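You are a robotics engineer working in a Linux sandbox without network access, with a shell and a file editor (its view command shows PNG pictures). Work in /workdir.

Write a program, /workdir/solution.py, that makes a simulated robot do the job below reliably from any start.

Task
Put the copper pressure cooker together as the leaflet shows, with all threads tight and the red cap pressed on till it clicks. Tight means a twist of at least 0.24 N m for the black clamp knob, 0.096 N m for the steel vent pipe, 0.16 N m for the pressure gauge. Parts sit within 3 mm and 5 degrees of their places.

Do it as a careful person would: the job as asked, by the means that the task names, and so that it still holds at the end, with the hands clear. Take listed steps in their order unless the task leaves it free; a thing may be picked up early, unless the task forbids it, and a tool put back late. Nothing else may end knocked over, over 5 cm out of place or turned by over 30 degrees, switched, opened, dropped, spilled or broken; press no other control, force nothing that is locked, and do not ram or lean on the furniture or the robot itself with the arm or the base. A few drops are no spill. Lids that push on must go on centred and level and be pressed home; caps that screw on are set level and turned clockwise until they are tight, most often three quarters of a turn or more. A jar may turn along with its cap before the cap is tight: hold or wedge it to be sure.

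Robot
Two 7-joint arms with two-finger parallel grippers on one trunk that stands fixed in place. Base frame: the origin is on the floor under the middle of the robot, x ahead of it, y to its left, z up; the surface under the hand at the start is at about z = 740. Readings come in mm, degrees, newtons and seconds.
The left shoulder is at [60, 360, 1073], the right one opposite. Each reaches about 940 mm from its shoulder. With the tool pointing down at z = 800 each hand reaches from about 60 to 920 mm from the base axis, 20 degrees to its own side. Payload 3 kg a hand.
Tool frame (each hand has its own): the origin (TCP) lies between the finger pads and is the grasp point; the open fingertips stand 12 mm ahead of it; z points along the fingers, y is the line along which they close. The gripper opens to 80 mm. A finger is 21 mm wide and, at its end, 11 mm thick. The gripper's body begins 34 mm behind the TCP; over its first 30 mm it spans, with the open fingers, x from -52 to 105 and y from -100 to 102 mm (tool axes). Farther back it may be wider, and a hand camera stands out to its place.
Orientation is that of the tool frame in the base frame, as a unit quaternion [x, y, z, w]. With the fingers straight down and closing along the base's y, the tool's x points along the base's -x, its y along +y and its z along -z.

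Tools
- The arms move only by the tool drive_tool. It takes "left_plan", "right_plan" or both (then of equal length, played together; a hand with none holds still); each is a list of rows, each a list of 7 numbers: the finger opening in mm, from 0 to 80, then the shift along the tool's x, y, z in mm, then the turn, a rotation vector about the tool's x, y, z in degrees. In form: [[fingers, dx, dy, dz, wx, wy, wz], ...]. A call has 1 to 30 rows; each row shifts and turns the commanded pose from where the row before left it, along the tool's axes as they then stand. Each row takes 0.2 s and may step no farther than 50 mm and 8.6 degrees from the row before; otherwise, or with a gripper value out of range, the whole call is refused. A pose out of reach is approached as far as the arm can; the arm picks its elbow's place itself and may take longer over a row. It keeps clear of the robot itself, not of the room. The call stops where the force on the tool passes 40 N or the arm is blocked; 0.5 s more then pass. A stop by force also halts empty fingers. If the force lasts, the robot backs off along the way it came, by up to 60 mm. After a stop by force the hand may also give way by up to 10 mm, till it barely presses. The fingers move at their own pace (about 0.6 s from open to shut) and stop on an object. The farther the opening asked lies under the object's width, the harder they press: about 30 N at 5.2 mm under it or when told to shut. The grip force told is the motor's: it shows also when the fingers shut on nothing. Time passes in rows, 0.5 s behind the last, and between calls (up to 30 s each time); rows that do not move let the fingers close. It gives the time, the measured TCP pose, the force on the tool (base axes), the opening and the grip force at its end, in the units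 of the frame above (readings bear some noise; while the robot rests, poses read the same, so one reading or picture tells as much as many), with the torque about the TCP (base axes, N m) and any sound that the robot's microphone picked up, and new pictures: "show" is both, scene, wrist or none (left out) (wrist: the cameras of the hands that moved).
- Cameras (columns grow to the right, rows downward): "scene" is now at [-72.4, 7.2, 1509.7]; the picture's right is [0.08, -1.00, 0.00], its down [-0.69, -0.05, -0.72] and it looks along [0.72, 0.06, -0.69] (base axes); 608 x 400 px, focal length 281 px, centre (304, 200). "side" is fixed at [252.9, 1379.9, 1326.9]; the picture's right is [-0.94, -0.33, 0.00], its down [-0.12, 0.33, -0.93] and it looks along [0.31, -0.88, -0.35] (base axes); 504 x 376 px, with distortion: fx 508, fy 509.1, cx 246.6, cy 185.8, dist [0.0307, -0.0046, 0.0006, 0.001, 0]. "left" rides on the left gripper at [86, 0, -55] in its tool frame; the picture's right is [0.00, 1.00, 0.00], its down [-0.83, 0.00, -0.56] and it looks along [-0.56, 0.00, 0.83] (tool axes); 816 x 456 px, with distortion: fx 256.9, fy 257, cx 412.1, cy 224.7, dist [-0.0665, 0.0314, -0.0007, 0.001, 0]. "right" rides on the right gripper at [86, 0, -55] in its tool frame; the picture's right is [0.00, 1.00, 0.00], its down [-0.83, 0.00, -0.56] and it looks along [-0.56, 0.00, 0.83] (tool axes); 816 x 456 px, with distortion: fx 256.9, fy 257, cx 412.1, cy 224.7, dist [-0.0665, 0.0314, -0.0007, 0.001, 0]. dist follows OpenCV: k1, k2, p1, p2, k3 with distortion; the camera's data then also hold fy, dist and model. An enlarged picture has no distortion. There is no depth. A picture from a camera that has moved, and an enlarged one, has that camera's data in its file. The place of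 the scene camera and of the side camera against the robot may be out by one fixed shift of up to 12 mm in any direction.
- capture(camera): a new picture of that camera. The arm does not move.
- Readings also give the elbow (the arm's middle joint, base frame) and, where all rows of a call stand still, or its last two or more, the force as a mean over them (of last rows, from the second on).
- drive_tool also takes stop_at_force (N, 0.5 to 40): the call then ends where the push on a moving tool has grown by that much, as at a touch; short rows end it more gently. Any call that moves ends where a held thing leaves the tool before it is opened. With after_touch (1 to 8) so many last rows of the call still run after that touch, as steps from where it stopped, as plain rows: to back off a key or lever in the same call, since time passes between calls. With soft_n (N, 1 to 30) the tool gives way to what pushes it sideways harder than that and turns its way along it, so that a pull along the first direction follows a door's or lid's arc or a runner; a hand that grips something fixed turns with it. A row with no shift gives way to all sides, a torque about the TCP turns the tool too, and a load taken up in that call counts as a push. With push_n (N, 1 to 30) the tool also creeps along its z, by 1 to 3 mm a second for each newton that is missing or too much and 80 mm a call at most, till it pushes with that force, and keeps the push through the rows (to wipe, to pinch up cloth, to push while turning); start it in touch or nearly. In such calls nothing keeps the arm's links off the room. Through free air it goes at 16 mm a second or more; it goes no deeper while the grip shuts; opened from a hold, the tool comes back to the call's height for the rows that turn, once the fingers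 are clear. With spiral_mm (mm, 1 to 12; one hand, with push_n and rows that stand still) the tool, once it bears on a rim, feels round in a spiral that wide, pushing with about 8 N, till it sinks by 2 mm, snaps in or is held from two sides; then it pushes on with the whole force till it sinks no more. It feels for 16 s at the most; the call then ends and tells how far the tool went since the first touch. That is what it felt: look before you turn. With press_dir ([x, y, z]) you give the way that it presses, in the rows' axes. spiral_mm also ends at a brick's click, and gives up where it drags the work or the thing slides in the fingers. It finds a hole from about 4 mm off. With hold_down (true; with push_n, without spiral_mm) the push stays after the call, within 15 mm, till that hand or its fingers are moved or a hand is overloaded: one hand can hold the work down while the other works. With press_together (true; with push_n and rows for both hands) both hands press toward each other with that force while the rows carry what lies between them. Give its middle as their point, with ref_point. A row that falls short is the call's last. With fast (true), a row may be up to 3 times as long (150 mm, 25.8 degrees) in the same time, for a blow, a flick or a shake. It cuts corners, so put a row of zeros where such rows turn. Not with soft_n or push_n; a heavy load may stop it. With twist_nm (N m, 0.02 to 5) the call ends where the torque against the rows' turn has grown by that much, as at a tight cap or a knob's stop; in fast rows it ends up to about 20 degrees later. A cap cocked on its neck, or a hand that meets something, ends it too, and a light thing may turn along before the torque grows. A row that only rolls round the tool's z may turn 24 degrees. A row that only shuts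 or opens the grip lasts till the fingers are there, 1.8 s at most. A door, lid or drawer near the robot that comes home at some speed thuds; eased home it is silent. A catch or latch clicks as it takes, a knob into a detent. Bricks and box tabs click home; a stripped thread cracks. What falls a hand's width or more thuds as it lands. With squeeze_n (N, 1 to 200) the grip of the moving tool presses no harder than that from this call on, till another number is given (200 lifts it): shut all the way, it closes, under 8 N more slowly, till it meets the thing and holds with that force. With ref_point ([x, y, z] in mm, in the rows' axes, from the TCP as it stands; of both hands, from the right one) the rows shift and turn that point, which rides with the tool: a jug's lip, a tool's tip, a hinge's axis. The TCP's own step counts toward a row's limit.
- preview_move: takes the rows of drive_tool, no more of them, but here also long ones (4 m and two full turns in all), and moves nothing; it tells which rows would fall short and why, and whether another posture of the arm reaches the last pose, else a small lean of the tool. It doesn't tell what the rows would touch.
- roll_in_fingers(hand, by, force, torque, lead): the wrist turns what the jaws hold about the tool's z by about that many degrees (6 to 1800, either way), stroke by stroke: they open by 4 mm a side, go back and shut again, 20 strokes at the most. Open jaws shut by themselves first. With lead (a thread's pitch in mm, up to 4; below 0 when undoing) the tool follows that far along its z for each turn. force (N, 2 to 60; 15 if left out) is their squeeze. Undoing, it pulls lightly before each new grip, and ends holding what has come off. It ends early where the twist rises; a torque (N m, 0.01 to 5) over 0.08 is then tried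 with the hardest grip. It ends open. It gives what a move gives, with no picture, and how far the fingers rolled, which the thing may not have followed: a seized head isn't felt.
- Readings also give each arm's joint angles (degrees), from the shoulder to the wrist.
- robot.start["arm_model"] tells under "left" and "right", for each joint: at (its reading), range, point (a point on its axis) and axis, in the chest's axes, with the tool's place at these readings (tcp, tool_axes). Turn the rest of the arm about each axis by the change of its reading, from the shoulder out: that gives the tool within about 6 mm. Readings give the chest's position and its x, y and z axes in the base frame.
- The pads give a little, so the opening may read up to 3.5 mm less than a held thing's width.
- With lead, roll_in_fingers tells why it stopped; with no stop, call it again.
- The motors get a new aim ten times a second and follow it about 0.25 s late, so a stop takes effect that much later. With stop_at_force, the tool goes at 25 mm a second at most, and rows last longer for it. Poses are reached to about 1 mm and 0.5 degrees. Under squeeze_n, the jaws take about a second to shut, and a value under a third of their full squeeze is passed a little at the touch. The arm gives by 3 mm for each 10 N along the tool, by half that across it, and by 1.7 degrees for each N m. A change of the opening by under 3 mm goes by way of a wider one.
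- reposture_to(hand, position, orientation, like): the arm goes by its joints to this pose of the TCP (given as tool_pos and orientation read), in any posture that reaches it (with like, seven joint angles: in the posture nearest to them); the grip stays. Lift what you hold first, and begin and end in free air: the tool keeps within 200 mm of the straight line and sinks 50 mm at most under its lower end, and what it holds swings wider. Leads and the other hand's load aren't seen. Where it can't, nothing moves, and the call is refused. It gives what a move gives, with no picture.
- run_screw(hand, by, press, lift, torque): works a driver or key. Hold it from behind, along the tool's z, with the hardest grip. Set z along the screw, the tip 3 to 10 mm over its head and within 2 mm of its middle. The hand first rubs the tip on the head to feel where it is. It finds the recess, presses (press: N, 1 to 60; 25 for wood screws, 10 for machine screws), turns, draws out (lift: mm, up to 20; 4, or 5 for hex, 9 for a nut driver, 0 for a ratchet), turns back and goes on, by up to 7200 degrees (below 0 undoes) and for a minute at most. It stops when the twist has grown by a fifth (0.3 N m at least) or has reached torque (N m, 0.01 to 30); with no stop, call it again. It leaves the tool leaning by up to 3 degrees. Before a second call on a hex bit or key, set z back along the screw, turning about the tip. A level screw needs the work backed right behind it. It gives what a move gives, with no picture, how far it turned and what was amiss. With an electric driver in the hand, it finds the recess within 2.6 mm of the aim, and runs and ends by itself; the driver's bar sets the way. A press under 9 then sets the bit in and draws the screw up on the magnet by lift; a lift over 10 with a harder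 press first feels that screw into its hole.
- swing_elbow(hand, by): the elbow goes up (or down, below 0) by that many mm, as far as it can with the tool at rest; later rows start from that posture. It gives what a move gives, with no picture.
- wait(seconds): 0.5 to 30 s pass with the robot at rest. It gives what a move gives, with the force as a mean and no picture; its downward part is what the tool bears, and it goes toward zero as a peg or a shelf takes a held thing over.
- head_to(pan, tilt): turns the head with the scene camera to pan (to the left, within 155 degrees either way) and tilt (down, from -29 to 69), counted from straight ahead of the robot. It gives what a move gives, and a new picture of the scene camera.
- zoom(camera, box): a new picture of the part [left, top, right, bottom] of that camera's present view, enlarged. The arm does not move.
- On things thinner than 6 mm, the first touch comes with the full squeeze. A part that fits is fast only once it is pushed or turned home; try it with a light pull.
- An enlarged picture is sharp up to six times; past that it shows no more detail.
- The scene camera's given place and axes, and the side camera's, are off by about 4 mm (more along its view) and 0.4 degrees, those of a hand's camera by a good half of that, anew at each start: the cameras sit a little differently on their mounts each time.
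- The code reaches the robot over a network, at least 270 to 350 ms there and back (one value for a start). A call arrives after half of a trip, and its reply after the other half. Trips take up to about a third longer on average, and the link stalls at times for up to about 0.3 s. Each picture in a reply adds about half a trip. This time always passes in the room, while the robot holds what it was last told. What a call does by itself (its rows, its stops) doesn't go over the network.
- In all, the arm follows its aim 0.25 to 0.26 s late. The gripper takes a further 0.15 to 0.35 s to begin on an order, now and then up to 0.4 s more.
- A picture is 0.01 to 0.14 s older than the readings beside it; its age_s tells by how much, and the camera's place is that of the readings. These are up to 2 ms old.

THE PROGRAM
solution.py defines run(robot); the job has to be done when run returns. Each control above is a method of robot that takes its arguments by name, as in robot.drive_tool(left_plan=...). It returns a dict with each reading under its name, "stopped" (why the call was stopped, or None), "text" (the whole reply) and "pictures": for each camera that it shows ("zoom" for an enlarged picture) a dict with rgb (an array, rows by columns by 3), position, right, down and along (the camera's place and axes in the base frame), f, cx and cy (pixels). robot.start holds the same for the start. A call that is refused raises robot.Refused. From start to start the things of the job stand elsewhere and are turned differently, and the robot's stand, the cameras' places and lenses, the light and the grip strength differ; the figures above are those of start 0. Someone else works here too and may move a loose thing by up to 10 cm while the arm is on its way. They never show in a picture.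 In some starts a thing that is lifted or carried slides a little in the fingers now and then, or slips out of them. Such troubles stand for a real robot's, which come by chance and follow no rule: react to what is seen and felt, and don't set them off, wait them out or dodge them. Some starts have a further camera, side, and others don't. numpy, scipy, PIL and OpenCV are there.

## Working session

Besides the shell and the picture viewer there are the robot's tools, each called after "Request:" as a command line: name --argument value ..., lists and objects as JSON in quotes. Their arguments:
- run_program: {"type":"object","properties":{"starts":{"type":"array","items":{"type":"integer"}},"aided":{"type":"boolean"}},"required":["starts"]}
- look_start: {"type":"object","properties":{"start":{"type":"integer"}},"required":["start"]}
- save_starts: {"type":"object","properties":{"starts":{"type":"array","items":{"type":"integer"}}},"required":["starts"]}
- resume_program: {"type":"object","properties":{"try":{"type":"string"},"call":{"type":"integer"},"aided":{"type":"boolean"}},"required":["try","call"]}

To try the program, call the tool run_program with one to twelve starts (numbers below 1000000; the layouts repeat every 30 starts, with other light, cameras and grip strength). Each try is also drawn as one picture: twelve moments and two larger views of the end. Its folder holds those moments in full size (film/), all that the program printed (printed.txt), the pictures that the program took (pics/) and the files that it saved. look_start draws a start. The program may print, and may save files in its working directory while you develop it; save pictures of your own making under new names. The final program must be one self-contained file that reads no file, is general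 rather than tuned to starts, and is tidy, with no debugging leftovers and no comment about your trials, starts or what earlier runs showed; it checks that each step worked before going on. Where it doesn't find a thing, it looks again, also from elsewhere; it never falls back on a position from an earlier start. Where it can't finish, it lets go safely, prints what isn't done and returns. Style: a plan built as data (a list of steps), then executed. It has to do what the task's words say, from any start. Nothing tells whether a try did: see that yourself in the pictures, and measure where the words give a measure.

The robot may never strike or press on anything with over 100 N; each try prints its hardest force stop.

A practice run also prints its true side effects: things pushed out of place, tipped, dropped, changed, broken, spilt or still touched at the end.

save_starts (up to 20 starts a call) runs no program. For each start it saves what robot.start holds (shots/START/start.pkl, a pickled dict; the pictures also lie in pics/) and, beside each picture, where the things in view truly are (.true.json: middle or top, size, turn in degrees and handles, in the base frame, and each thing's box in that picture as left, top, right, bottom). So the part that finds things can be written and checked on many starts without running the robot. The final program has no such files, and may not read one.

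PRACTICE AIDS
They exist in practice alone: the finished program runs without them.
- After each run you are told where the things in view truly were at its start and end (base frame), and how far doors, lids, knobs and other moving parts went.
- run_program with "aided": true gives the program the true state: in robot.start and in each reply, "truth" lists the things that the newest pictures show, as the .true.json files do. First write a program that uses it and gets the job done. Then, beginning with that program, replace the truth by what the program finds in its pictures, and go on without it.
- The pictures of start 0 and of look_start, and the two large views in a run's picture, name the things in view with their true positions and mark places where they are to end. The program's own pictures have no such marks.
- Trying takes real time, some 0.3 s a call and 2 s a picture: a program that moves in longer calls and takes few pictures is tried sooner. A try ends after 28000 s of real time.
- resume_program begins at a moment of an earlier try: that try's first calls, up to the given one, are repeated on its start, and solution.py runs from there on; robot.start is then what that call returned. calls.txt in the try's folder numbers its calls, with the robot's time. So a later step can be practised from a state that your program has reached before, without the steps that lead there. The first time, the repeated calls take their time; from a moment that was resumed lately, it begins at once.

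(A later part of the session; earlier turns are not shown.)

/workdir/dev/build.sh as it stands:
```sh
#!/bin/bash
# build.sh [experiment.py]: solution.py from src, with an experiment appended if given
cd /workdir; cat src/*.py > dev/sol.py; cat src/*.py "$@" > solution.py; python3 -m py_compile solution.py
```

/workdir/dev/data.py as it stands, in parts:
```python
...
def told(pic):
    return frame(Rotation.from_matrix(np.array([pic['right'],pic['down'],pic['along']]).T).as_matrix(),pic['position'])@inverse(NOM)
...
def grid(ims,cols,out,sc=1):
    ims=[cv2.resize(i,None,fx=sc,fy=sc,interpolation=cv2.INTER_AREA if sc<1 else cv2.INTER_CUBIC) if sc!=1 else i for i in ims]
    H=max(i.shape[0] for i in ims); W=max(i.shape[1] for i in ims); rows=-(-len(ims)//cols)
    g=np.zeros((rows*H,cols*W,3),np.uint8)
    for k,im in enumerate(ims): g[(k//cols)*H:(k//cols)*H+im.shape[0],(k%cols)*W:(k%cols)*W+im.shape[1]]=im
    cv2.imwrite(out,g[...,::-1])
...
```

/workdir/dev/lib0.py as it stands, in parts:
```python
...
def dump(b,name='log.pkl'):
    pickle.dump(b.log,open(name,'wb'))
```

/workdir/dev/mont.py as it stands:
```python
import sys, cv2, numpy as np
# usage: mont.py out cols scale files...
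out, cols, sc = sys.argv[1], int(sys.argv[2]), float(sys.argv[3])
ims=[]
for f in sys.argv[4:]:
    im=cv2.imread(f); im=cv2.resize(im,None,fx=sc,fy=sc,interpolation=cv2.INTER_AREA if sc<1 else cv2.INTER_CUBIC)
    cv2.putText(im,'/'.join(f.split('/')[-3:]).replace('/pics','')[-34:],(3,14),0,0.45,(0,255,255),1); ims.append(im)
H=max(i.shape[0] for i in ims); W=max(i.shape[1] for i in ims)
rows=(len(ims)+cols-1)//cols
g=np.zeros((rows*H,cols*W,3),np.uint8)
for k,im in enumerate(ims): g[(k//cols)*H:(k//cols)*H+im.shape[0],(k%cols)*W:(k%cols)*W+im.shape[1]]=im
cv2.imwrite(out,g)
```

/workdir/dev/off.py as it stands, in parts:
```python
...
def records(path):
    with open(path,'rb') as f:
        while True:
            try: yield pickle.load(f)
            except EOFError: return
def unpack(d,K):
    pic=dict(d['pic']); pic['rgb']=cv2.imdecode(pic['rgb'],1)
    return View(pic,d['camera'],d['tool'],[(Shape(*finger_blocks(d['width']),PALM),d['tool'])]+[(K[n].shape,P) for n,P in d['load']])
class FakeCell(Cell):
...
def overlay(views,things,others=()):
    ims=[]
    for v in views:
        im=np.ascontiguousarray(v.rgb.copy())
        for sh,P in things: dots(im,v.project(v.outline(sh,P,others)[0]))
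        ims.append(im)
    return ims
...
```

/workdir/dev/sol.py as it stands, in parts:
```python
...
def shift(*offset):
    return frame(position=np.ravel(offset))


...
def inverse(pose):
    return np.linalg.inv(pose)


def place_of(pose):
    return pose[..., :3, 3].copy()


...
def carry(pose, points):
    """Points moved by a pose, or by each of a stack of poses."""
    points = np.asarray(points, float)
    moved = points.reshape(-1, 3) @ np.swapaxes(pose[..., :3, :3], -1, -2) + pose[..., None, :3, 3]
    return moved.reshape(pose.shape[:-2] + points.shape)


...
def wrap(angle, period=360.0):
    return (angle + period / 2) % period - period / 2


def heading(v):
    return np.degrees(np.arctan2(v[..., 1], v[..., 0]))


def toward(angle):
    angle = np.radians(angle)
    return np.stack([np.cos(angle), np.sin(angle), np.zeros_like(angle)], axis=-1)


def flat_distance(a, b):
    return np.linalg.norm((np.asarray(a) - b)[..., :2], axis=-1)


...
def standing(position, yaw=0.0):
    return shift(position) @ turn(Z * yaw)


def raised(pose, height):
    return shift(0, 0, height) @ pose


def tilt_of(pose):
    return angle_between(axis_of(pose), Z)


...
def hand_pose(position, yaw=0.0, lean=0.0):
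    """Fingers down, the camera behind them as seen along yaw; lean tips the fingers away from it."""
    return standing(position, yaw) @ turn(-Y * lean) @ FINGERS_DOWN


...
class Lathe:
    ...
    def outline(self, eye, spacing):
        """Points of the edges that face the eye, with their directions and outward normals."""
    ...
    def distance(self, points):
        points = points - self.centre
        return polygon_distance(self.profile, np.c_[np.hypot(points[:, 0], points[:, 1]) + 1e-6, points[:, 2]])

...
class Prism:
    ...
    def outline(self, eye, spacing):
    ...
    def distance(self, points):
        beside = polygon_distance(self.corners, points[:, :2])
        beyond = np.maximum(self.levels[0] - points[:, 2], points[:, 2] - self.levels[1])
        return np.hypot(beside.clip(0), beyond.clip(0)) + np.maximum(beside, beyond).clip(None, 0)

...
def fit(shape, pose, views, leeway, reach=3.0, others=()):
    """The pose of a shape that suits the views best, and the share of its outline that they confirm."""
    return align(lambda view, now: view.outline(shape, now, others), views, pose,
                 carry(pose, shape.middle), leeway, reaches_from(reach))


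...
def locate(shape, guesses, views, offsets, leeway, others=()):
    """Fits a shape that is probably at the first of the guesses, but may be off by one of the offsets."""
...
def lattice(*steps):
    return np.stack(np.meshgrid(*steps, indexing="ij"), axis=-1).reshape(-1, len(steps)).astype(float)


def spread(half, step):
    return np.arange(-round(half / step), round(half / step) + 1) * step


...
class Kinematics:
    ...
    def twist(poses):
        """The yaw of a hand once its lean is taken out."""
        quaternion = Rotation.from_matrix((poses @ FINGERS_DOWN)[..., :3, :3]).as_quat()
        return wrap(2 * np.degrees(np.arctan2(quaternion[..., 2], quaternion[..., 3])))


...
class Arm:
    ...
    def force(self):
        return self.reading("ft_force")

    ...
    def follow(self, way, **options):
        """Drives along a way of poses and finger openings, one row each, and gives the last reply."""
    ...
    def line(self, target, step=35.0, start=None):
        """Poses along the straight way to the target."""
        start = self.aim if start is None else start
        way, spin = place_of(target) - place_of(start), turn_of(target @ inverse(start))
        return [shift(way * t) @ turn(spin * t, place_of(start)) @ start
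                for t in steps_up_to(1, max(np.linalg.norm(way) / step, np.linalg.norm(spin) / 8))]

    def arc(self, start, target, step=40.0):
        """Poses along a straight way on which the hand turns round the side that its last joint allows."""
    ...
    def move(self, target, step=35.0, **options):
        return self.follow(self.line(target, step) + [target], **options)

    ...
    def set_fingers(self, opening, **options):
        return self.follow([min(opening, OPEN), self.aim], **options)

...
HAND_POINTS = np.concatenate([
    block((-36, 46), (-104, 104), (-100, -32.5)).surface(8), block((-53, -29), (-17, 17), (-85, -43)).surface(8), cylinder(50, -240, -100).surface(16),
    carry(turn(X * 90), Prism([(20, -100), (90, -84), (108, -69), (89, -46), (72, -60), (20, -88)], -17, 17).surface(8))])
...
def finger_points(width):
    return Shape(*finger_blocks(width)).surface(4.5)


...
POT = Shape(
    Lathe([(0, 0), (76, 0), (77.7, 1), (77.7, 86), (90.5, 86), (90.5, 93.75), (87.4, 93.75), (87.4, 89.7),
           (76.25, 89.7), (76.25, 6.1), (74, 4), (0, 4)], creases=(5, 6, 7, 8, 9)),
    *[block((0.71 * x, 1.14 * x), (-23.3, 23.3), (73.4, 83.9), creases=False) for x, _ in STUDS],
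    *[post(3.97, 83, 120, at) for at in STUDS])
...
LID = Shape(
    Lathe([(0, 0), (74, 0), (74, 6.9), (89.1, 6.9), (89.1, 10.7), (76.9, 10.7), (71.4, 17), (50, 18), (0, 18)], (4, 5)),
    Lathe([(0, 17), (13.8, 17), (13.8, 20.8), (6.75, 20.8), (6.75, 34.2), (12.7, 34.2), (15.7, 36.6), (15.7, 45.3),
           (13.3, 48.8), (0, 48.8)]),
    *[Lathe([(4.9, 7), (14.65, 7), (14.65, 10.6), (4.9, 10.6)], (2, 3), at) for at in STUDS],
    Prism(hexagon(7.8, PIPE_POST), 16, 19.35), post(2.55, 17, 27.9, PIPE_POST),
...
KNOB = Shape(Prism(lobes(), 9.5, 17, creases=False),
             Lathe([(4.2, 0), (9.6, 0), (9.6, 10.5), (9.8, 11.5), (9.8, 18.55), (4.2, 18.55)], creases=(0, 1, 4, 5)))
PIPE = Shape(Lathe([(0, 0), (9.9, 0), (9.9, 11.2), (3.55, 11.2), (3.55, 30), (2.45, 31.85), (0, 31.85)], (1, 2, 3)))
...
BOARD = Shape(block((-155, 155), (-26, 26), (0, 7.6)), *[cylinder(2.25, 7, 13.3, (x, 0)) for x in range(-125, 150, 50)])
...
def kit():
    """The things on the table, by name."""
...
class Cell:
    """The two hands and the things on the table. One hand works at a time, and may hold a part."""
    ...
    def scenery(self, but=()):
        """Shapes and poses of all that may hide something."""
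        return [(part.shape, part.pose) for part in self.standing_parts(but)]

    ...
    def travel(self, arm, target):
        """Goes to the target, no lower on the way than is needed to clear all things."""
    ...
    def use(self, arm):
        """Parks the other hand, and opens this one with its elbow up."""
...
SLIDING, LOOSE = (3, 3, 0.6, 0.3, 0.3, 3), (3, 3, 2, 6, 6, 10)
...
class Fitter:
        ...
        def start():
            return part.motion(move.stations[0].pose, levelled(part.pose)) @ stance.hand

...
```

```bash
cd /workdir/dev; cat >> off.py <<'E'
def picmap(run):
    calls=[l.split() for l in open(f'/workdir/runs/{run}/calls.txt')]
    cs=[int(c[0]) for c in calls if c[-1] in('zoom','capture')]
    fs=sorted((f for f in glob.glob(f'/workdir/runs/{run}/pics/*.json') if not f.split('/')[-1].startswith('000') and 'true' not in f),key=lambda f:int(f.split('/')[-1].split('_')[0]))
    assert len(cs)==len(fs),(len(cs),len(fs))
    return dict(zip(cs,fs))
E
cat > t1.py <<'E'
from off import *
import json
np.set_printoptions(precision=1)
M=picmap('025_start0')
def toolof(n): return told(json.load(open(M[n])))
K=kit(); pot=standing((740.5,146,740),-92.3)
things={'pot':(POT,pot),'lid':(LID,standing((742.3,143.6,833.8),-92)),'k1':(KNOB,standing((744.5,257,844.7))),'k2':(KNOB,standing((738.5,35,844.7))),'board':(BOARD,standing((593,145.7,740),90))}
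for n,pos,name,P in ((641,(596.6,198.7,765.1),'pipe',standing((596.8,197.9,748))),(684,(713.3,187.1,878.8),'pipe',standing((714.3,188.5,856.2))),(663,(713.5,187.7,870.8),'pipe',standing((714.3,188.5,856.2)))):
    T=toolof(n); print(M[n],place_of(T)); T[:3,3]=pos; print('yaw x',heading(T[:3,0]),'tilt',tilt_of(T))
    for what,pts in (('hand',HAND_POINTS),('fing',finger_points(28.8))):
        for nm,(sh,Q) in {**things,name:(PIPE,P)}.items():
            d=sh.distance(carry(inverse(Q)@T,pts),30); i=d.argmin()
            if d[i]<20: print('  ',what,nm,round(d[i],1),pts[i],carry(T,pts[i]))
E
python3 t1.py
```

```text
/workdir/runs/025_start0/pics/690_zoom.json [597.3 198.  807. ]
yaw x 134.69879477190415 tilt 179.70344320460097
   hand pot 8.0 [-53.  17. -64.] [645.9 173.3 829.3]
   hand lid 11.8 [-53.  17. -78.] [645.9 173.4 843.3]
   hand pipe 17.8 [  0.   -4.  -32.5] [593.7 196.1 797.6]
   fing board 4.9 [ 9.3 28.  12.5] [610.  224.9 752.5]
   fing pipe 4.1 [  0.  -14.4   8.1] [586.4 188.5 757. ]
/workdir/runs/025_start0/pics/734_zoom.json [713.5 189.9 920. ]
yaw x -122.09295649290387 tilt 179.7613109593707
   fing lid 5.3 [  9.3 -33.4  -5. ] [736.6 161.5 883.9]
   fing pipe 4.6 [  0.  -14.4  12.5] [725.5 179.4 866.4]
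/workdir/runs/025_start0/pics/713_zoom.json [711.3 187.2 893.8]
yaw x 147.29605471961725 tilt 178.49839374670273
   hand lid 19.5 [-36.  -28.  -32.5] [729.2 144.  902.1]
   hand pipe 15.3 [  0.    4.  -32.5] [716.2 190.4 903.3]
   fing lid 6.0 [ -9.3 -28.   12.5] [706.  159.4 857.8]
   fing pipe 3.4 [ 0.  14.4  3.8] [721.2 199.9 867.2]
```

```bash
cd /workdir/dev; cat > e15.py <<'E'

def run(robot):
    import pickle
    cell=Cell(robot); arm=cell.arms[0]; cell.use(arm)
    cell.travel(arm,hand_pose((380,300,900),0))
    arm.set_fingers(30)
    edge=[None]; out=[]
    def probe(h,yaw):
        H=hand_pose((0,0,0),yaw); P=carry(H,np.r_[HAND_POINTS,finger_points(30)]); s=P[P[:,2]<h+6,0].max()
        x0=(edge[0] or 500)-s-(25 if h>30 else 14)
        far=min(x0,place_of(arm.aim)[0],(edge[0] or 500)-150) if abs(wrap(yaw-arm.kinematics.twist(arm.aim)))>1 or h>30 else min(x0,place_of(arm.aim)[0]-5)
        a=arm.aim.copy(); a[0,3]=far
        b=hand_pose((far,300,740-h),yaw); c=hand_pose((x0,300,740-h),yaw)
        w=arm.line(a); w+=arm.arc(a,b); w+=arm.line(c,35,b)
        arm.follow(w+[c,c])
        r=arm.move(shift(60,0,0)@c,2,stop_at_force=4)
        x=place_of(arm.pose)[0]+0.15*arm.force[0]
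        if edge[0] is None: edge[0]=x+9
        out.append((h,yaw,arm.pose,arm.force,bool(r['stopped'])))
        print(h,yaw,'%.1f model %.1f z%.1f'%(edge[0]-x,s,740-place_of(arm.pose)[2]),arm.force.round(0),'' if r['stopped'] else 'NO',file=open('log.txt','a'))
    for h in (-6,10,25): probe(h,0)
    for h in (-9,-4,0,5,13,21,29): probe(h,-45)
    for h in (-9,-4,0,5,13,21,29): probe(h,-90)
    for yaw in (-180,-155,-130,-90,-60,-35,-15,0,15,35,60):
        for h in (37,48,65,85): probe(h,yaw)
    pickle.dump(out,open('probe.pkl','wb'))
    a=arm.aim.copy(); a[0,3]=350; arm.move(a); arm.move(raised(a,200))
E
./build.sh dev/e15.py
```

```text
(no output)
```

Request:
run_program --starts '[0]' --aided true

```text
start 0: the program ran to its end; ended at 426 s after 130 calls; force stops 0; side effects: none; picture: runs/026_start0/film.png
truly, at the start (base frame, mm): copper cooker pot middle [740.0, 146.0, 800.0], turned -90.0 degrees; cross trivet middle [851.0, 349.0, 748.0], turned -47.0 degrees; steel steamer insert middle [883.0, -63.0, 771.0], turned -103.0 degrees; blue sealing ring middle [752.0, 483.0, 745.0], turned -65.0 degrees; steel cooker lid middle [701.0, -266.0, 764.0], turned 127.0 degrees; brass valve weight middle [594.0, 119.0, 761.0], turned -87.0 degrees; black clamp knob middle [584.0, 366.0, 749.0], turned -5.0 degrees; black clamp knob middle [732.0, 499.0, 749.0], turned 54.0 degrees; steel vent pipe middle [597.0, 198.0, 764.0], turned -106.0 degrees; red safety cap middle [576.0, 255.0, 756.0], turned 15.0 degrees; pressure gauge middle [593.0, 21.0, 771.0], turned -90.0 degrees
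truly, at the end (base frame, mm): copper cooker pot middle [740.0, 146.0, 800.0], turned -90.0 degrees; cross trivet middle [851.0, 349.0, 748.0], turned -47.0 degrees; steel steamer insert middle [883.0, -63.0, 771.0], turned -103.0 degrees; blue sealing ring middle [752.0, 483.0, 745.0], turned -65.0 degrees; steel cooker lid middle [701.0, -266.0, 764.0], turned 127.0 degrees; brass valve weight middle [594.0, 119.0, 761.0], turned -87.0 degrees; black clamp knob middle [588.0, 369.0, 749.0], turned 0.0 degrees; black clamp knob middle [732.0, 499.0, 749.0], turned 54.0 degrees; steel vent pipe middle [597.0, 198.0, 764.0], turned -106.0 degrees; red safety cap middle [576.0, 255.0, 756.0], turned 15.0 degrees; pressure gauge middle [593.0, 21.0, 771.0], turned -90.0 degrees
```

```bash
cd /workdir; paste - - < runs/026_start0/log.txt | column -t -s$'\t'
```

```text
bash: column: command not found
```

```bash
cd /workdir; paste - - < runs/026_start0/log.txt
```

```text
-6 0 9.0 model 9.3 z-6.3 [-1.  0.  1.] 	10 0 9.9 model 9.3 z10.5 [-0. -1. -0.] 
25 0 13.8 model 9.3 z25.0 [-0. -0.  0.] 	-9 -45 23.9 model 26.8 z-9.3 [-1.  1. -0.] 
-4 -45 23.8 model 26.8 z-3.6 [-1.  1.  1.] 	0 -45 23.5 model 30.6 z-0.7 [0. 0. 0.] 
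5 -45 32.8 model 30.6 z4.2 [-2. -0. -0.] 	13 -45 32.6 model 34.9 z13.9 [-1. -0.  1.] 
21 -45 32.3 model 34.9 z20.5 [-2.  1.  1.] 	29 -45 51.4 model 99.0 z28.6 [ 0. -1. -0.] NO
-9 -90 24.9 model 28.6 z-8.4 [-2. -0. -1.] 	-4 -90 24.9 model 28.6 z-4.0 [-1.  1. -0.] 
0 -90 24.8 model 34.0 z0.4 [-0.  0. -0.] 	5 -90 35.3 model 34.0 z4.8 [-1. -0. -1.] 
13 -90 35.5 model 40.0 z13.0 [-2. -0.  1.] 	21 -90 35.3 model 40.0 z21.5 [-2. -1.  1.] 
29 -90 58.6 model 104.0 z28.3 [0. 0. 0.] NO	37 -180 32.9 model 46.0 z36.1 [ 0. -0. -0.] 
48 -180 56.1 model 91.4 z47.7 [-1.  0. -0.] NO	65 -180 104.2 model 108.0 z64.9 [0. 0. 2.] 
85 -180 107.7 model 108.0 z85.8 [-3.  0.  0.] 	37 -155 68.5 model 85.6 z36.3 [-1.  1.  1.] 
48 -155 69.0 model 90.0 z48.6 [-2.  0. -0.] 	65 -155 98.9 model 105.1 z63.2 [-3.  0.  5.] 
85 -155 102.4 model 105.1 z85.2 [-3. -1. -0.] 	37 -130 94.8 model 109.2 z36.4 [-1. -0.  0.] 
48 -130 94.9 model 109.2 z47.6 [-1. -1. -1.] 	65 -130 95.3 model 109.2 z65.6 [-2.  0.  0.] 
85 -130 94.7 model 109.2 z84.4 [-1. -1. -0.] 	37 -90 98.6 model 104.0 z38.5 [-0. -0.  0.] 
48 -90 98.5 model 104.0 z47.7 [-1. -0.  1.] 	65 -90 101.5 model 104.0 z63.4 [ 0. -1.  1.] 
85 -90 106.2 model 104.0 z86.2 [-2. -0. -0.] 	37 -60 100.4 model 108.1 z36.1 [-2.  0. -1.] 
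48 -60 100.6 model 108.1 z48.6 [ 0. -0. -0.] 	65 -60 100.3 model 108.1 z64.3 [-0.  0.  0.] 
85 -60 100.1 model 108.1 z85.5 [-2.  0.  0.] 	37 -35 81.1 model 89.1 z38.1 [-1.  0. -0.] 
48 -35 81.2 model 89.1 z47.7 [0. 0. 1.] 	65 -35 80.9 model 89.1 z64.3 [-1. -1.  0.] 
85 -35 82.0 model 89.1 z84.7 [-0. -0.  0.] 	37 -15 54.1 model 61.7 z36.8 [-0.  0.  1.] 
48 -15 54.0 model 61.7 z48.2 [0. 0. 0.] 	65 -15 61.8 model 61.7 z65.8 [-1.  2.  1.] 
85 -15 65.8 model 61.7 z84.0 [-0. -0.  0.] 	37 0 35.1 model 36.0 z36.8 [ 1.  0. -0.] 
48 0 50.2 model 53.0 z48.1 [0. 0. 0.] 	65 0 52.6 model 53.0 z65.0 [-1. -0. -0.] 
85 0 54.3 model 53.0 z85.7 [-2. -1.  0.] 	37 15 54.2 model 61.7 z36.4 [ 1. -0. -1.] 
48 15 59.1 model 61.7 z47.1 [-0.  0.  1.] 	65 15 67.6 model 61.7 z65.5 [-0.  0.  0.] 
85 15 67.7 model 61.7 z86.1 [-1. -0.  1.] 	37 35 81.6 model 89.1 z36.2 [-1.  0.  1.] 
48 35 81.4 model 89.1 z46.9 [-2.  1. -0.] 	65 35 84.4 model 89.1 z65.8 [ 0. -0. -0.] 
85 35 85.8 model 89.1 z84.8 [-2.  1.  0.] 	37 60 100.5 model 108.1 z37.7 [-0. -0.  0.] 
48 60 100.6 model 108.1 z47.0 [-0.  0. -0.] 	65 60 100.3 model 108.1 z65.8 [-0.  0. -0.] 
85 60 101.9 model 108.1 z85.0 [-1.  0.  0.] 	
```

```bash
cd /workdir; sed -n 69,114p runs/025_start0/log.txt | grep -v "large\| id " | cut -c1-170; ls runs/025_start0/d0{18,22,26,27}*
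```

```text
[382s c167 cpu91] MOUNT lid
[382s c167 cpu95]   move lid r16/16(3) w31.4 at [740.4 145.5 834.3]
[398s c170 cpu96]   track lid [ 701.2 -266.   739.9] T0.1 y127.1 d[ 0.2 -0.1  0.2] r[0.  0.1 0. ] s0.91
[402s c172 cpu96]   track lid [ 701.1 -266.   740. ] T0.1 y127.1 d[-0.  0.  0.] r[0. 0. 0.] s0.89
[410s c175 cpu96]   lower 12.0 touch=False F[0.5 0.5 0.4] [ 701.4 -266.4  783.9]
[415s c179 cpu97]   hold lid  d[-0.  -0.2 -0.1] r[-0. -0.  0.] s0.76 w31.4
[422s c182 cpu97]   track pot [739.7 145.2 740.3] T0.4 y-89.9 d[0. 0. 0.] r[-0.  0. -0.] s0.00 FAILED
[422s c182 cpu97]   TROUBLE the pot is not where it was
[422s c182 cpu97] RECOVER 
[438s c185 cpu98]   lower 50.0 touch=True F[-0.8  0.6 -3.6] load [ 700.7 -268.1  740. ] T0.3 y127.1
[461s c197 cpu98]    ! swing_elbow ['left hand out of reach, approached as far as the arm can: row 1']
[473s c205 cpu105] MOUNT lid
[473s c205 cpu110]   move lid r16/15(3) w31.4 at [740.2 145.3 834.3]
[492s c208 cpu110]   track lid [ 700.7 -268.   739.9] T0.1 y126.5 d[-0.1 -0.2 -0.2] r[-0.1  0.  -0.1] s0.89
[496s c210 cpu111]   track lid [ 700.7 -267.9  739.8] T0.1 y126.5 d[ 0.1  0.2 -0. ] r[-0.  0. -0.] s0.87
[509s c217 cpu111]   lower 12.0 touch=False F[ 0.4 -0.4  0. ] [ 701.6 -264.1  785.2]
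[514s c221 cpu112]   hold lid  d[-0.1 -0.2 -0.3] r[-0.1 -0.   0. ] s0.75 w31.4
[522s c224 cpu113]   track pot [739.4 144.9 740.3] T0.5 y-90.2 d[0. 0. 0.] r[ 0. -0. -0.] s0.00 FAILED
[522s c224 cpu113]   TROUBLE the pot is not where it was
[522s c224 cpu113] RECOVER 
[538s c227 cpu113]   lower 50.0 touch=True F[ 0.6  0.  -3.2] load [ 700.5 -266.9  739.8] T0.2 y126.3
[560s c239 cpu113]    ! swing_elbow ['left hand out of reach, approached as far as the arm can: row 1']
[571s c247 cpu120] MOUNT lid
[571s c247 cpu125]   move lid r16/15(3) w31.4 at [740.  145.6 833.8]
[590s c250 cpu125]   track lid [ 701.3 -266.6  739.7] T0.1 y126.0 d[-0.2  0.2 -0. ] r[0.  0.1 0.1] s0.90
[595s c252 cpu126]   track lid [ 701.4 -266.6  739.7] T0.1 y126.0 d[ 0.1 -0.1  0. ] r[ 0. -0. -0.] s0.88
[607s c259 cpu126]   lower 12.0 touch=False F[ 0.2 -0.7  0.2] [ 701.9 -264.3  785.4]
[617s c267 cpu126]   hold lid  d[ 0.1  0.1 -0.3] r[-0.2 -0.   0.1] s0.76 w31.3
[625s c270 cpu127]   track pot [738.9 145.3 739.8] T0.6 y-89.9 d[-0.1 -0.2 -0. ] r[ 0.  -0.   0.1] s0.80
[625s c271 cpu127]   hold lid  d[ 0.   0.1 -0. ] r[ 0.1 -0.1  0.1] s0.82 w31.3
[630s c274 cpu128]   track pot [739.3 145.2 739.7] T0.6 y-89.7 d[ 0.5  0.  -0. ] r[-0.1  0.   0.2] s0.85
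[630s c275 cpu128]   hold lid  d[-0.  0.  0.] r[ 0.  0. -0.] s0.81 w31.3
[643s c279 cpu128]   lower 26.0 touch=True F[ 1.   0.1 -3.2] load [739.4 144.3 834.2] T0.7 y-89.7
[643s c279 cpu128]   set_on [ 1.1 -1.  94.4] T0.1 y0.1 F [ 1.   0.1 -3.2]
[657s c284 cpu128]    ! swing_elbow ['left hand out of reach, approached as far as the arm can: row 1']
[666s c290 cpu129]   track pot [739.7 145.7 739.8] T0.5 y-90.0 d[0.3 0.4 0.1] r[ 0.1 -0.1 -0.2] s0.57
[666s c290 cpu130]   track lid [739.7 144.4 834. ] T0.3 y-90.0 d[-1.2 -1.5  0.2] r[ 0.1 -0.3 -0. ] s0.71
[666s c290 cpu130]   INSPECTED lid [-0.9 -1.4  0.2] [-0.1  0.1  0. ]
runs/025_start0/d0182_track_pot.jpg
runs/025_start0/d0221_hold_lid.jpg
runs/025_start0/d0224_track_pot.jpg
runs/025_start0/d0267_hold_lid.jpg
runs/025_start0/d0270_track_pot.jpg
runs/025_start0/d0271_hold_lid.jpg
runs/025_start0/d0274_track_pot.jpg
runs/025_start0/d0275_hold_lid.jpg
```

```bash
cd /workdir; python3 dev/mont.py v/a.jpg 1 0.75 runs/025_start0/d0270_track_pot.jpg runs/025_start0/d0290_track_lid.jpg; python3 - <<'E'
import cv2,numpy as np
a=cv2.imread('/workdir/runs/025_start0/d0274_track_pot.jpg'); b=cv2.imread('/workdir/runs/025_start0/d0290_track_lid.jpg')
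f=lambda a:np.hstack([a[:,816:1632],a[:,2448:]])
cv2.imwrite('/workdir/v/a.jpg',np.vstack([f(a),f(b)]))
E
```

```text
(no output)
```

View /workdir/v/a.jpg

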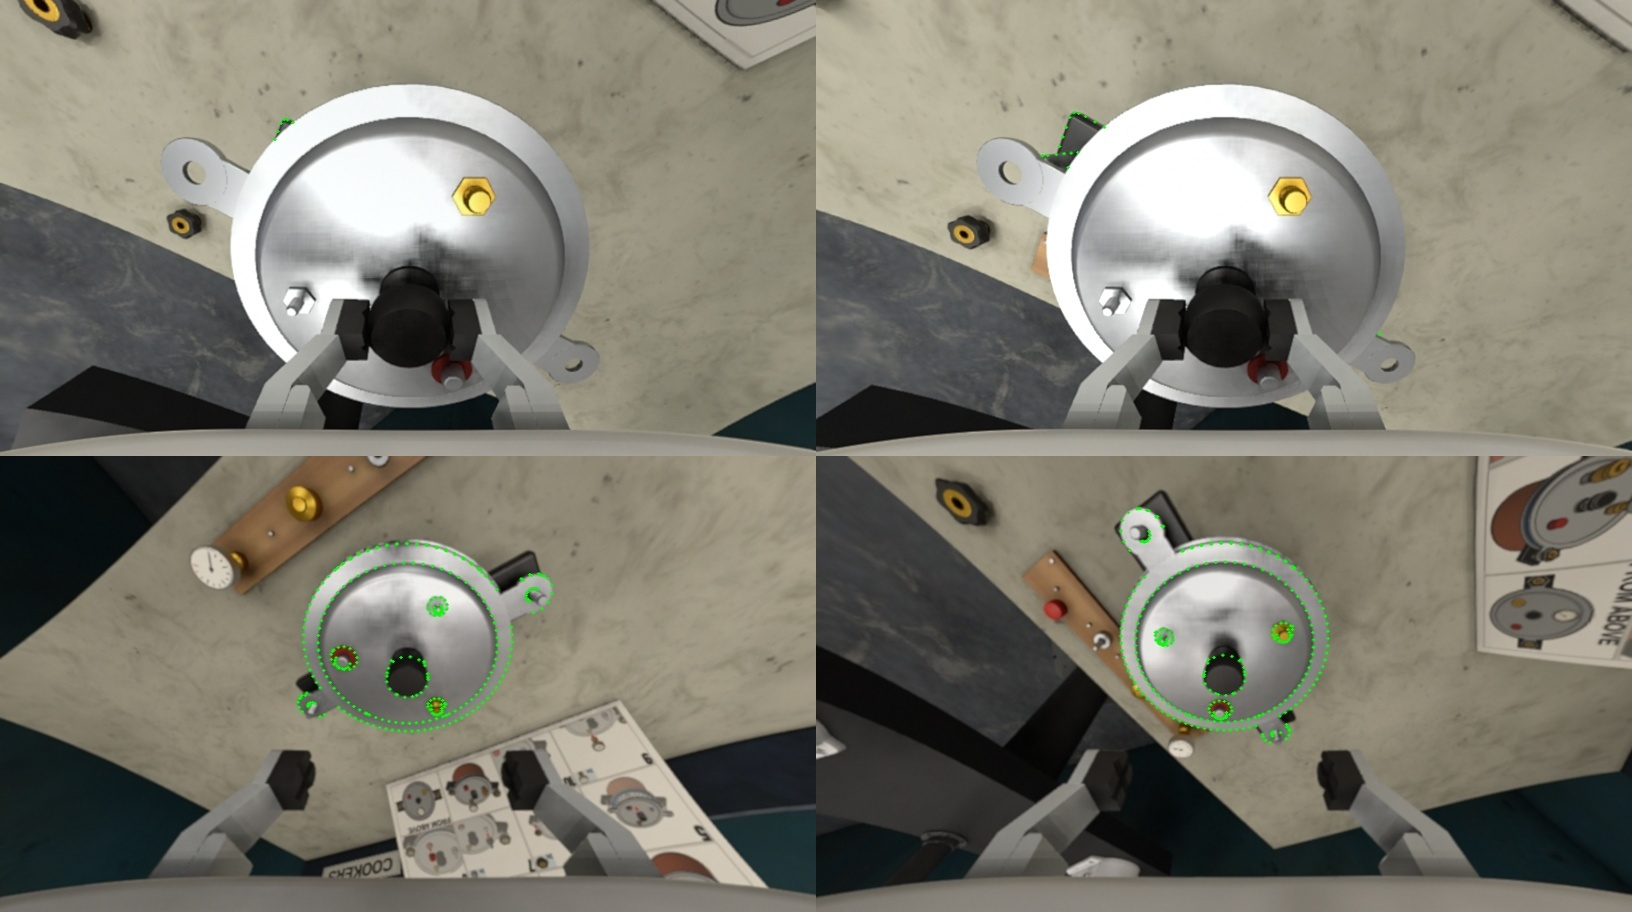

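```bash
cd /workdir; grep -n "torque\|SCREW\|wind" runs/025_start0/log.txt | cut -c1-190
```

```text
127:[715s c317 cpu134]   wind 119 T0.021 F[-0.2  1.1  4.4] w34.1 gf29.9 off[ 1.3 -0.4 19.1]
132:[727s c325 cpu137] SCREW first knob
137:[754s c334 cpu140]   wind 239 T-0.010 F[-0.7  2.1 -0.1] w35.2 gf11.9 off[ 0.   0.3 19.3]
139:[768s c341 cpu141]   wind 239 T-0.068 F[-2.3 -2.7  1. ] w34.9 gf14.3 off[-0.4  0.4 18. ]
141:[782s c349 cpu142]   wind 239 T-0.040 F[-1.8  2.4  0.6] w35.2 gf14.3 off[-0.1  0.2 18.9]
143:[800s c360 cpu142]   wind 239 T-0.009 F[-0.1  2.4  2. ] w34.8 gf14.3 off[ 0.6 -0.3 18.9]
145:[818s c371 cpu143]   wind 239 T-0.021 F[-2.5  3.3  2.5] w34.5 gf14.4 off[-0.  -0.5 18.9]
147:[832s c379 cpu144]   wind 239 T-0.049 F[ 0.9 -2.7  0.2] w34.9 gf14.1 off[-0.5 -0.1 18.7]
149:[847s c387 cpu144]   wind 239 T-0.020 F[ 0.7  0.6 -0.6] w34.5 gf14.6 off[ 0.   0.6 19.2]
151:[859s c394 cpu145]   wind 78 T-0.030 F[0.5 0.  0. ] w34.2 gf14.6 off[-0.5  0.2 18.9]
164:[922s c431 cpu151]   wind 119 T-0.019 F[ 1.5 -0.3  4.4] w35.0 gf29.4 off[ 0.8 -0.6 13.4]
170:[936s c440 cpu153] SCREW second knob
175:[968s c451 cpu160]   wind 239 T-0.011 F[-3.8  0.4  3.7] w34.3 gf11.5 off[-0.2 -0.3 23.2]
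177:[987s c462 cpu161]   wind 239 T-0.040 F[-3.5  0.1  2.2] w34.5 gf11.8 off[ 1.   0.1 24.2]
179:[1003s c472 cpu162]   wind 239 T0.070 F[-1.6 -1.8  0.8] w34.4 gf15.1 off[-0.1 -0.  22.8]
181:[1021s c483 cpu162]   wind 239 T0.010 F[0.4 1.6 0.6] w34.4 gf14.6 off[-0.1 -0.3 23.2]
183:[1034s c490 cpu163]   wind 239 T-0.030 F[-3.5 -0.3  0.8] w34.7 gf14.7 off[-0.6 -0.  23.7]
185:[1052s c501 cpu163]   wind 239 T-0.051 F[-0.1  0.8  0.3] w34.3 gf14.1 off[-0.9 -0.4 23. ]
187:[1068s c511 cpu164]   wind 239 T0.020 F[-0.4  0.7 -0.3] w34.5 gf14.2 off[-0.5  0.1 23.7]
189:[1083s c519 cpu165]   wind 228 T-0.070 F[ 0.5 -0.1  0. ] w34.4 gf14.3 off[-1.9 -0.5 23.2]
191:[1101s c529 cpu165] SCREW first knob
196:[1126s c540 cpu169]   wind 239 T-0.009 F[-2.1 -0.4  1.9] w35.2 gf14.2 off[ 1.3  0.5 18.8]
198:[1140s c548 cpu169]   wind 111 T0.101 F[ 1.  -1.8  0.4] w35.1 gf14.5 off[-0.8  0.2 19.5]
200:[1160s c564 cpu170]   torque sq23.2 gf18.5 goal 0.323 turned 2220 0.07 0.09 0.05 0.14 0.09 0.14 0.08 0.16 0.20 0.24 0.27 F [ 0.6 -2.3 -0.3]
202:[1171s c572 cpu171]   torque sq27.4 gf30.3 goal 0.323 turned 2220 0.36 0.33 F [-0.3 -0.2 -0.8]
206:[1184s c580 cpu174] SCREW second knob
211:[1221s c595 cpu179]   wind 200 T0.037 F[ 0.9 -2.7  1.6] w34.7 gf13.7 off[ 0.9  0.6 23.3]
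213:[1236s c606 cpu180]   torque sq23.2 gf18.5 goal 0.323 turned 2220 0.19 0.07 0.04 0.34 0.35 F [ 0.2 -1.7  0. ]
217:[1247s c614 cpu182] SCREW first knob
222:[1280s c629 cpu186]   torque sq23.2 gf18.6 goal 0.323 turned 2220 0.28 0.26 0.15 0.07 0.36 0.36 F [ 1.4 -2.7 -0.1]
237:[1350s c671 cpu192]   wind 119 T-0.000 F[-6.3  3.4  4.4] w17.3 gf29.5 off[ 0.2 -0.1 13.8]
243:[1364s c680 cpu194] SCREW vent pipe
248:[1394s c691 cpu199]   wind 239 T-0.023 F[-3.7  4.8  0.3] w18.1 gf11.2 off[ 0.  -0.9 21.3]
250:[1411s c701 cpu199]   wind 239 T-0.051 F[-0.4  0.2  0.4] w18.0 gf11.3 off[-0.5 -1.2 18.2]
252:[1424s c708 cpu199]   wind 239 T-0.030 F[ 1.4 -1.6  0.8] w17.9 gf11.1 off[ 0.3 -0.1 17.8]
254:[1442s c719 cpu200]   wind 239 T-0.010 F[ 0.1 -2.   0.1] w18.2 gf11.3 off[-0.1 -1.3 19. ]
256:[1454s c727 cpu200]   wind 25 T-0.030 F[ 0.4 -0.3  0.3] w18.1 gf10.5 off[ 0.1  0.2 19.2]
258:[1467s c737 cpu201]   torque sq21.6 gf15.9 goal 0.150 turned 1100 0.03 0.08 0.02 0.02 -0.01 F [ 1.  -2.2  0.8]
260:[1481s c746 cpu201]   wind 239 T-0.001 F[ 1.1  1.  -0.5] w19.2 gf11.7 off[ 0.   0.5 18.9]
262:[1507s c765 cpu201]   torque sq21.6 gf17.2 goal 0.150 turned 1339 0.10 0.14 0.20 0.13 0.12 0.11 0.02 0.04 -0.03 F [ 1.  -4.1 -3.1]
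264:[1519s c772 cpu202]   wind 239 T-0.030 F[ 0.6 -0.1 -0.5] w18.5 gf12.9 off[-1.1 -0.3 19.1]
266:[1544s c791 cpu202]   torque sq21.6 gf18.9 goal 0.150 turned 1578 0.07 0.11 0.20 0.15 0.12 0.15 0.04 0.03 0.04 F [ 0.9 -1.   0.2]
268:[1555s c798 cpu203]   wind 239 T0.037 F[-2.1  4.   0.4] w18.6 gf11.7 off[-0.8  0.1 20.6]
270:[1576s c815 cpu203]   torque sq21.6 gf16.8 goal 0.150 turned 1817 0.02 0.14 0.15 0.19 0.12 0.08 0.09 0.06 0.04 0.03 -0.04 F [1.4 1.1 0.3]
272:[1589s c823 cpu203]   wind 239 T-0.020 F[ 0.1 -0.6 -0.8] w18.4 gf11.2 off[ 0.5  0.4 19.9]
274:[1606s c834 cpu204]   torque sq21.6 gf18.3 goal 0.150 turned 2056 -0.04 0.14 0.17 0.16 F [-0.3  0.  -0.7]
```

```bash
cd /workdir; tail -1 runs/025_start0/log.txt; free -m; python3 - <<'E'
import pickle,numpy as np
T=np.array([[pickle.load(open(f'/workdir/shots/{n}/start.pkl','rb'))[h+'_wrist_torque'] for h in ('left','right')] for n in range(20)])
print(T.std(axis=0),T.mean(axis=0))
E
ls runs/02[345]*/views.pkl; du -sh runs; df -h /workdir | tail -1
```

```text
[1798s c923 cpu247] mem 292
               total        used        free      shared  buff/cache   available
Mem:            3987         276        3744          13         179        3710
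Swap:              0           0           0
[[0.01786057 0.0194615  0.02222611]
 [0.02132487 0.02002498 0.01802082]] [[-0.009  -0.0025 -0.006 ]
 [-0.0055 -0.003  -0.0045]]
runs/024_start4/views.pkl
runs/025_start0/views.pkl
1.1G	runs
/dev/vda        252G  2.6G   79G   4% /
```

```bash
cd /workdir/dev; ./build.sh; cat > t2.py <<'E'
from off import *
np.set_printoptions(precision=1)
rng=np.random.default_rng(0); ims=[]
for r in records('/workdir/runs/025_start0/views.pkl'):
    if r['tag'] not in('track','hold'): continue
    c=FakeCell(r['poses']); V=[unpack(d,c.parts) for d in r['views']]; p=c.parts[r['name']]; o=c.scenery([p])
    if r['tag']=='hold': print('hold',r['n'],r['name']); continue
    s=[fit(p.shape,r['res'],[v],[.05]*6,.7,o)[1] for v in V]; n=[len(v.outline(p.shape,r['res'],o)[0]) for v in V]
    bad=[]
    for k in range(4):
        d=shift(toward(rng.uniform(0,360))*rng.uniform(15,60)); oo=[(sh,d@P) if flat_distance(place_of(P),place_of(c.parts['pot'].pose))<115 else (sh,P) for sh,P in o]
        bad.append(locate(p.shape,[d@r['res']],V,lattice(spread(8,2),spread(8,2),[0]),SLIDING,oo)[1])
    print(r['n'],r['name'],np.round(np.array(s)*100),n,'displaced',np.round(np.array(bad)*100))
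    if r['name']=='pot' and max(n)>20 and len(ims)<6: ims+=overlay(V[-2:],[(p.shape,r['res'])],o)
grid(ims,2,'/workdir/v/a.jpg')
E
python3 t2.py
```

```text
182 pot [0. 0.] [4, 4] displaced [ 0. 42.  7.  0.]
224 pot [0. 0.] [4, 4] displaced [0. 0. 0. 0.]
418 pot [49. 29.] [51, 25] displaced [ 5. 14. 15.  1.]
580 pot [69. 52. 27. 45.] [31, 18, 195, 107] displaced [14. 12. 13. 15.]
```

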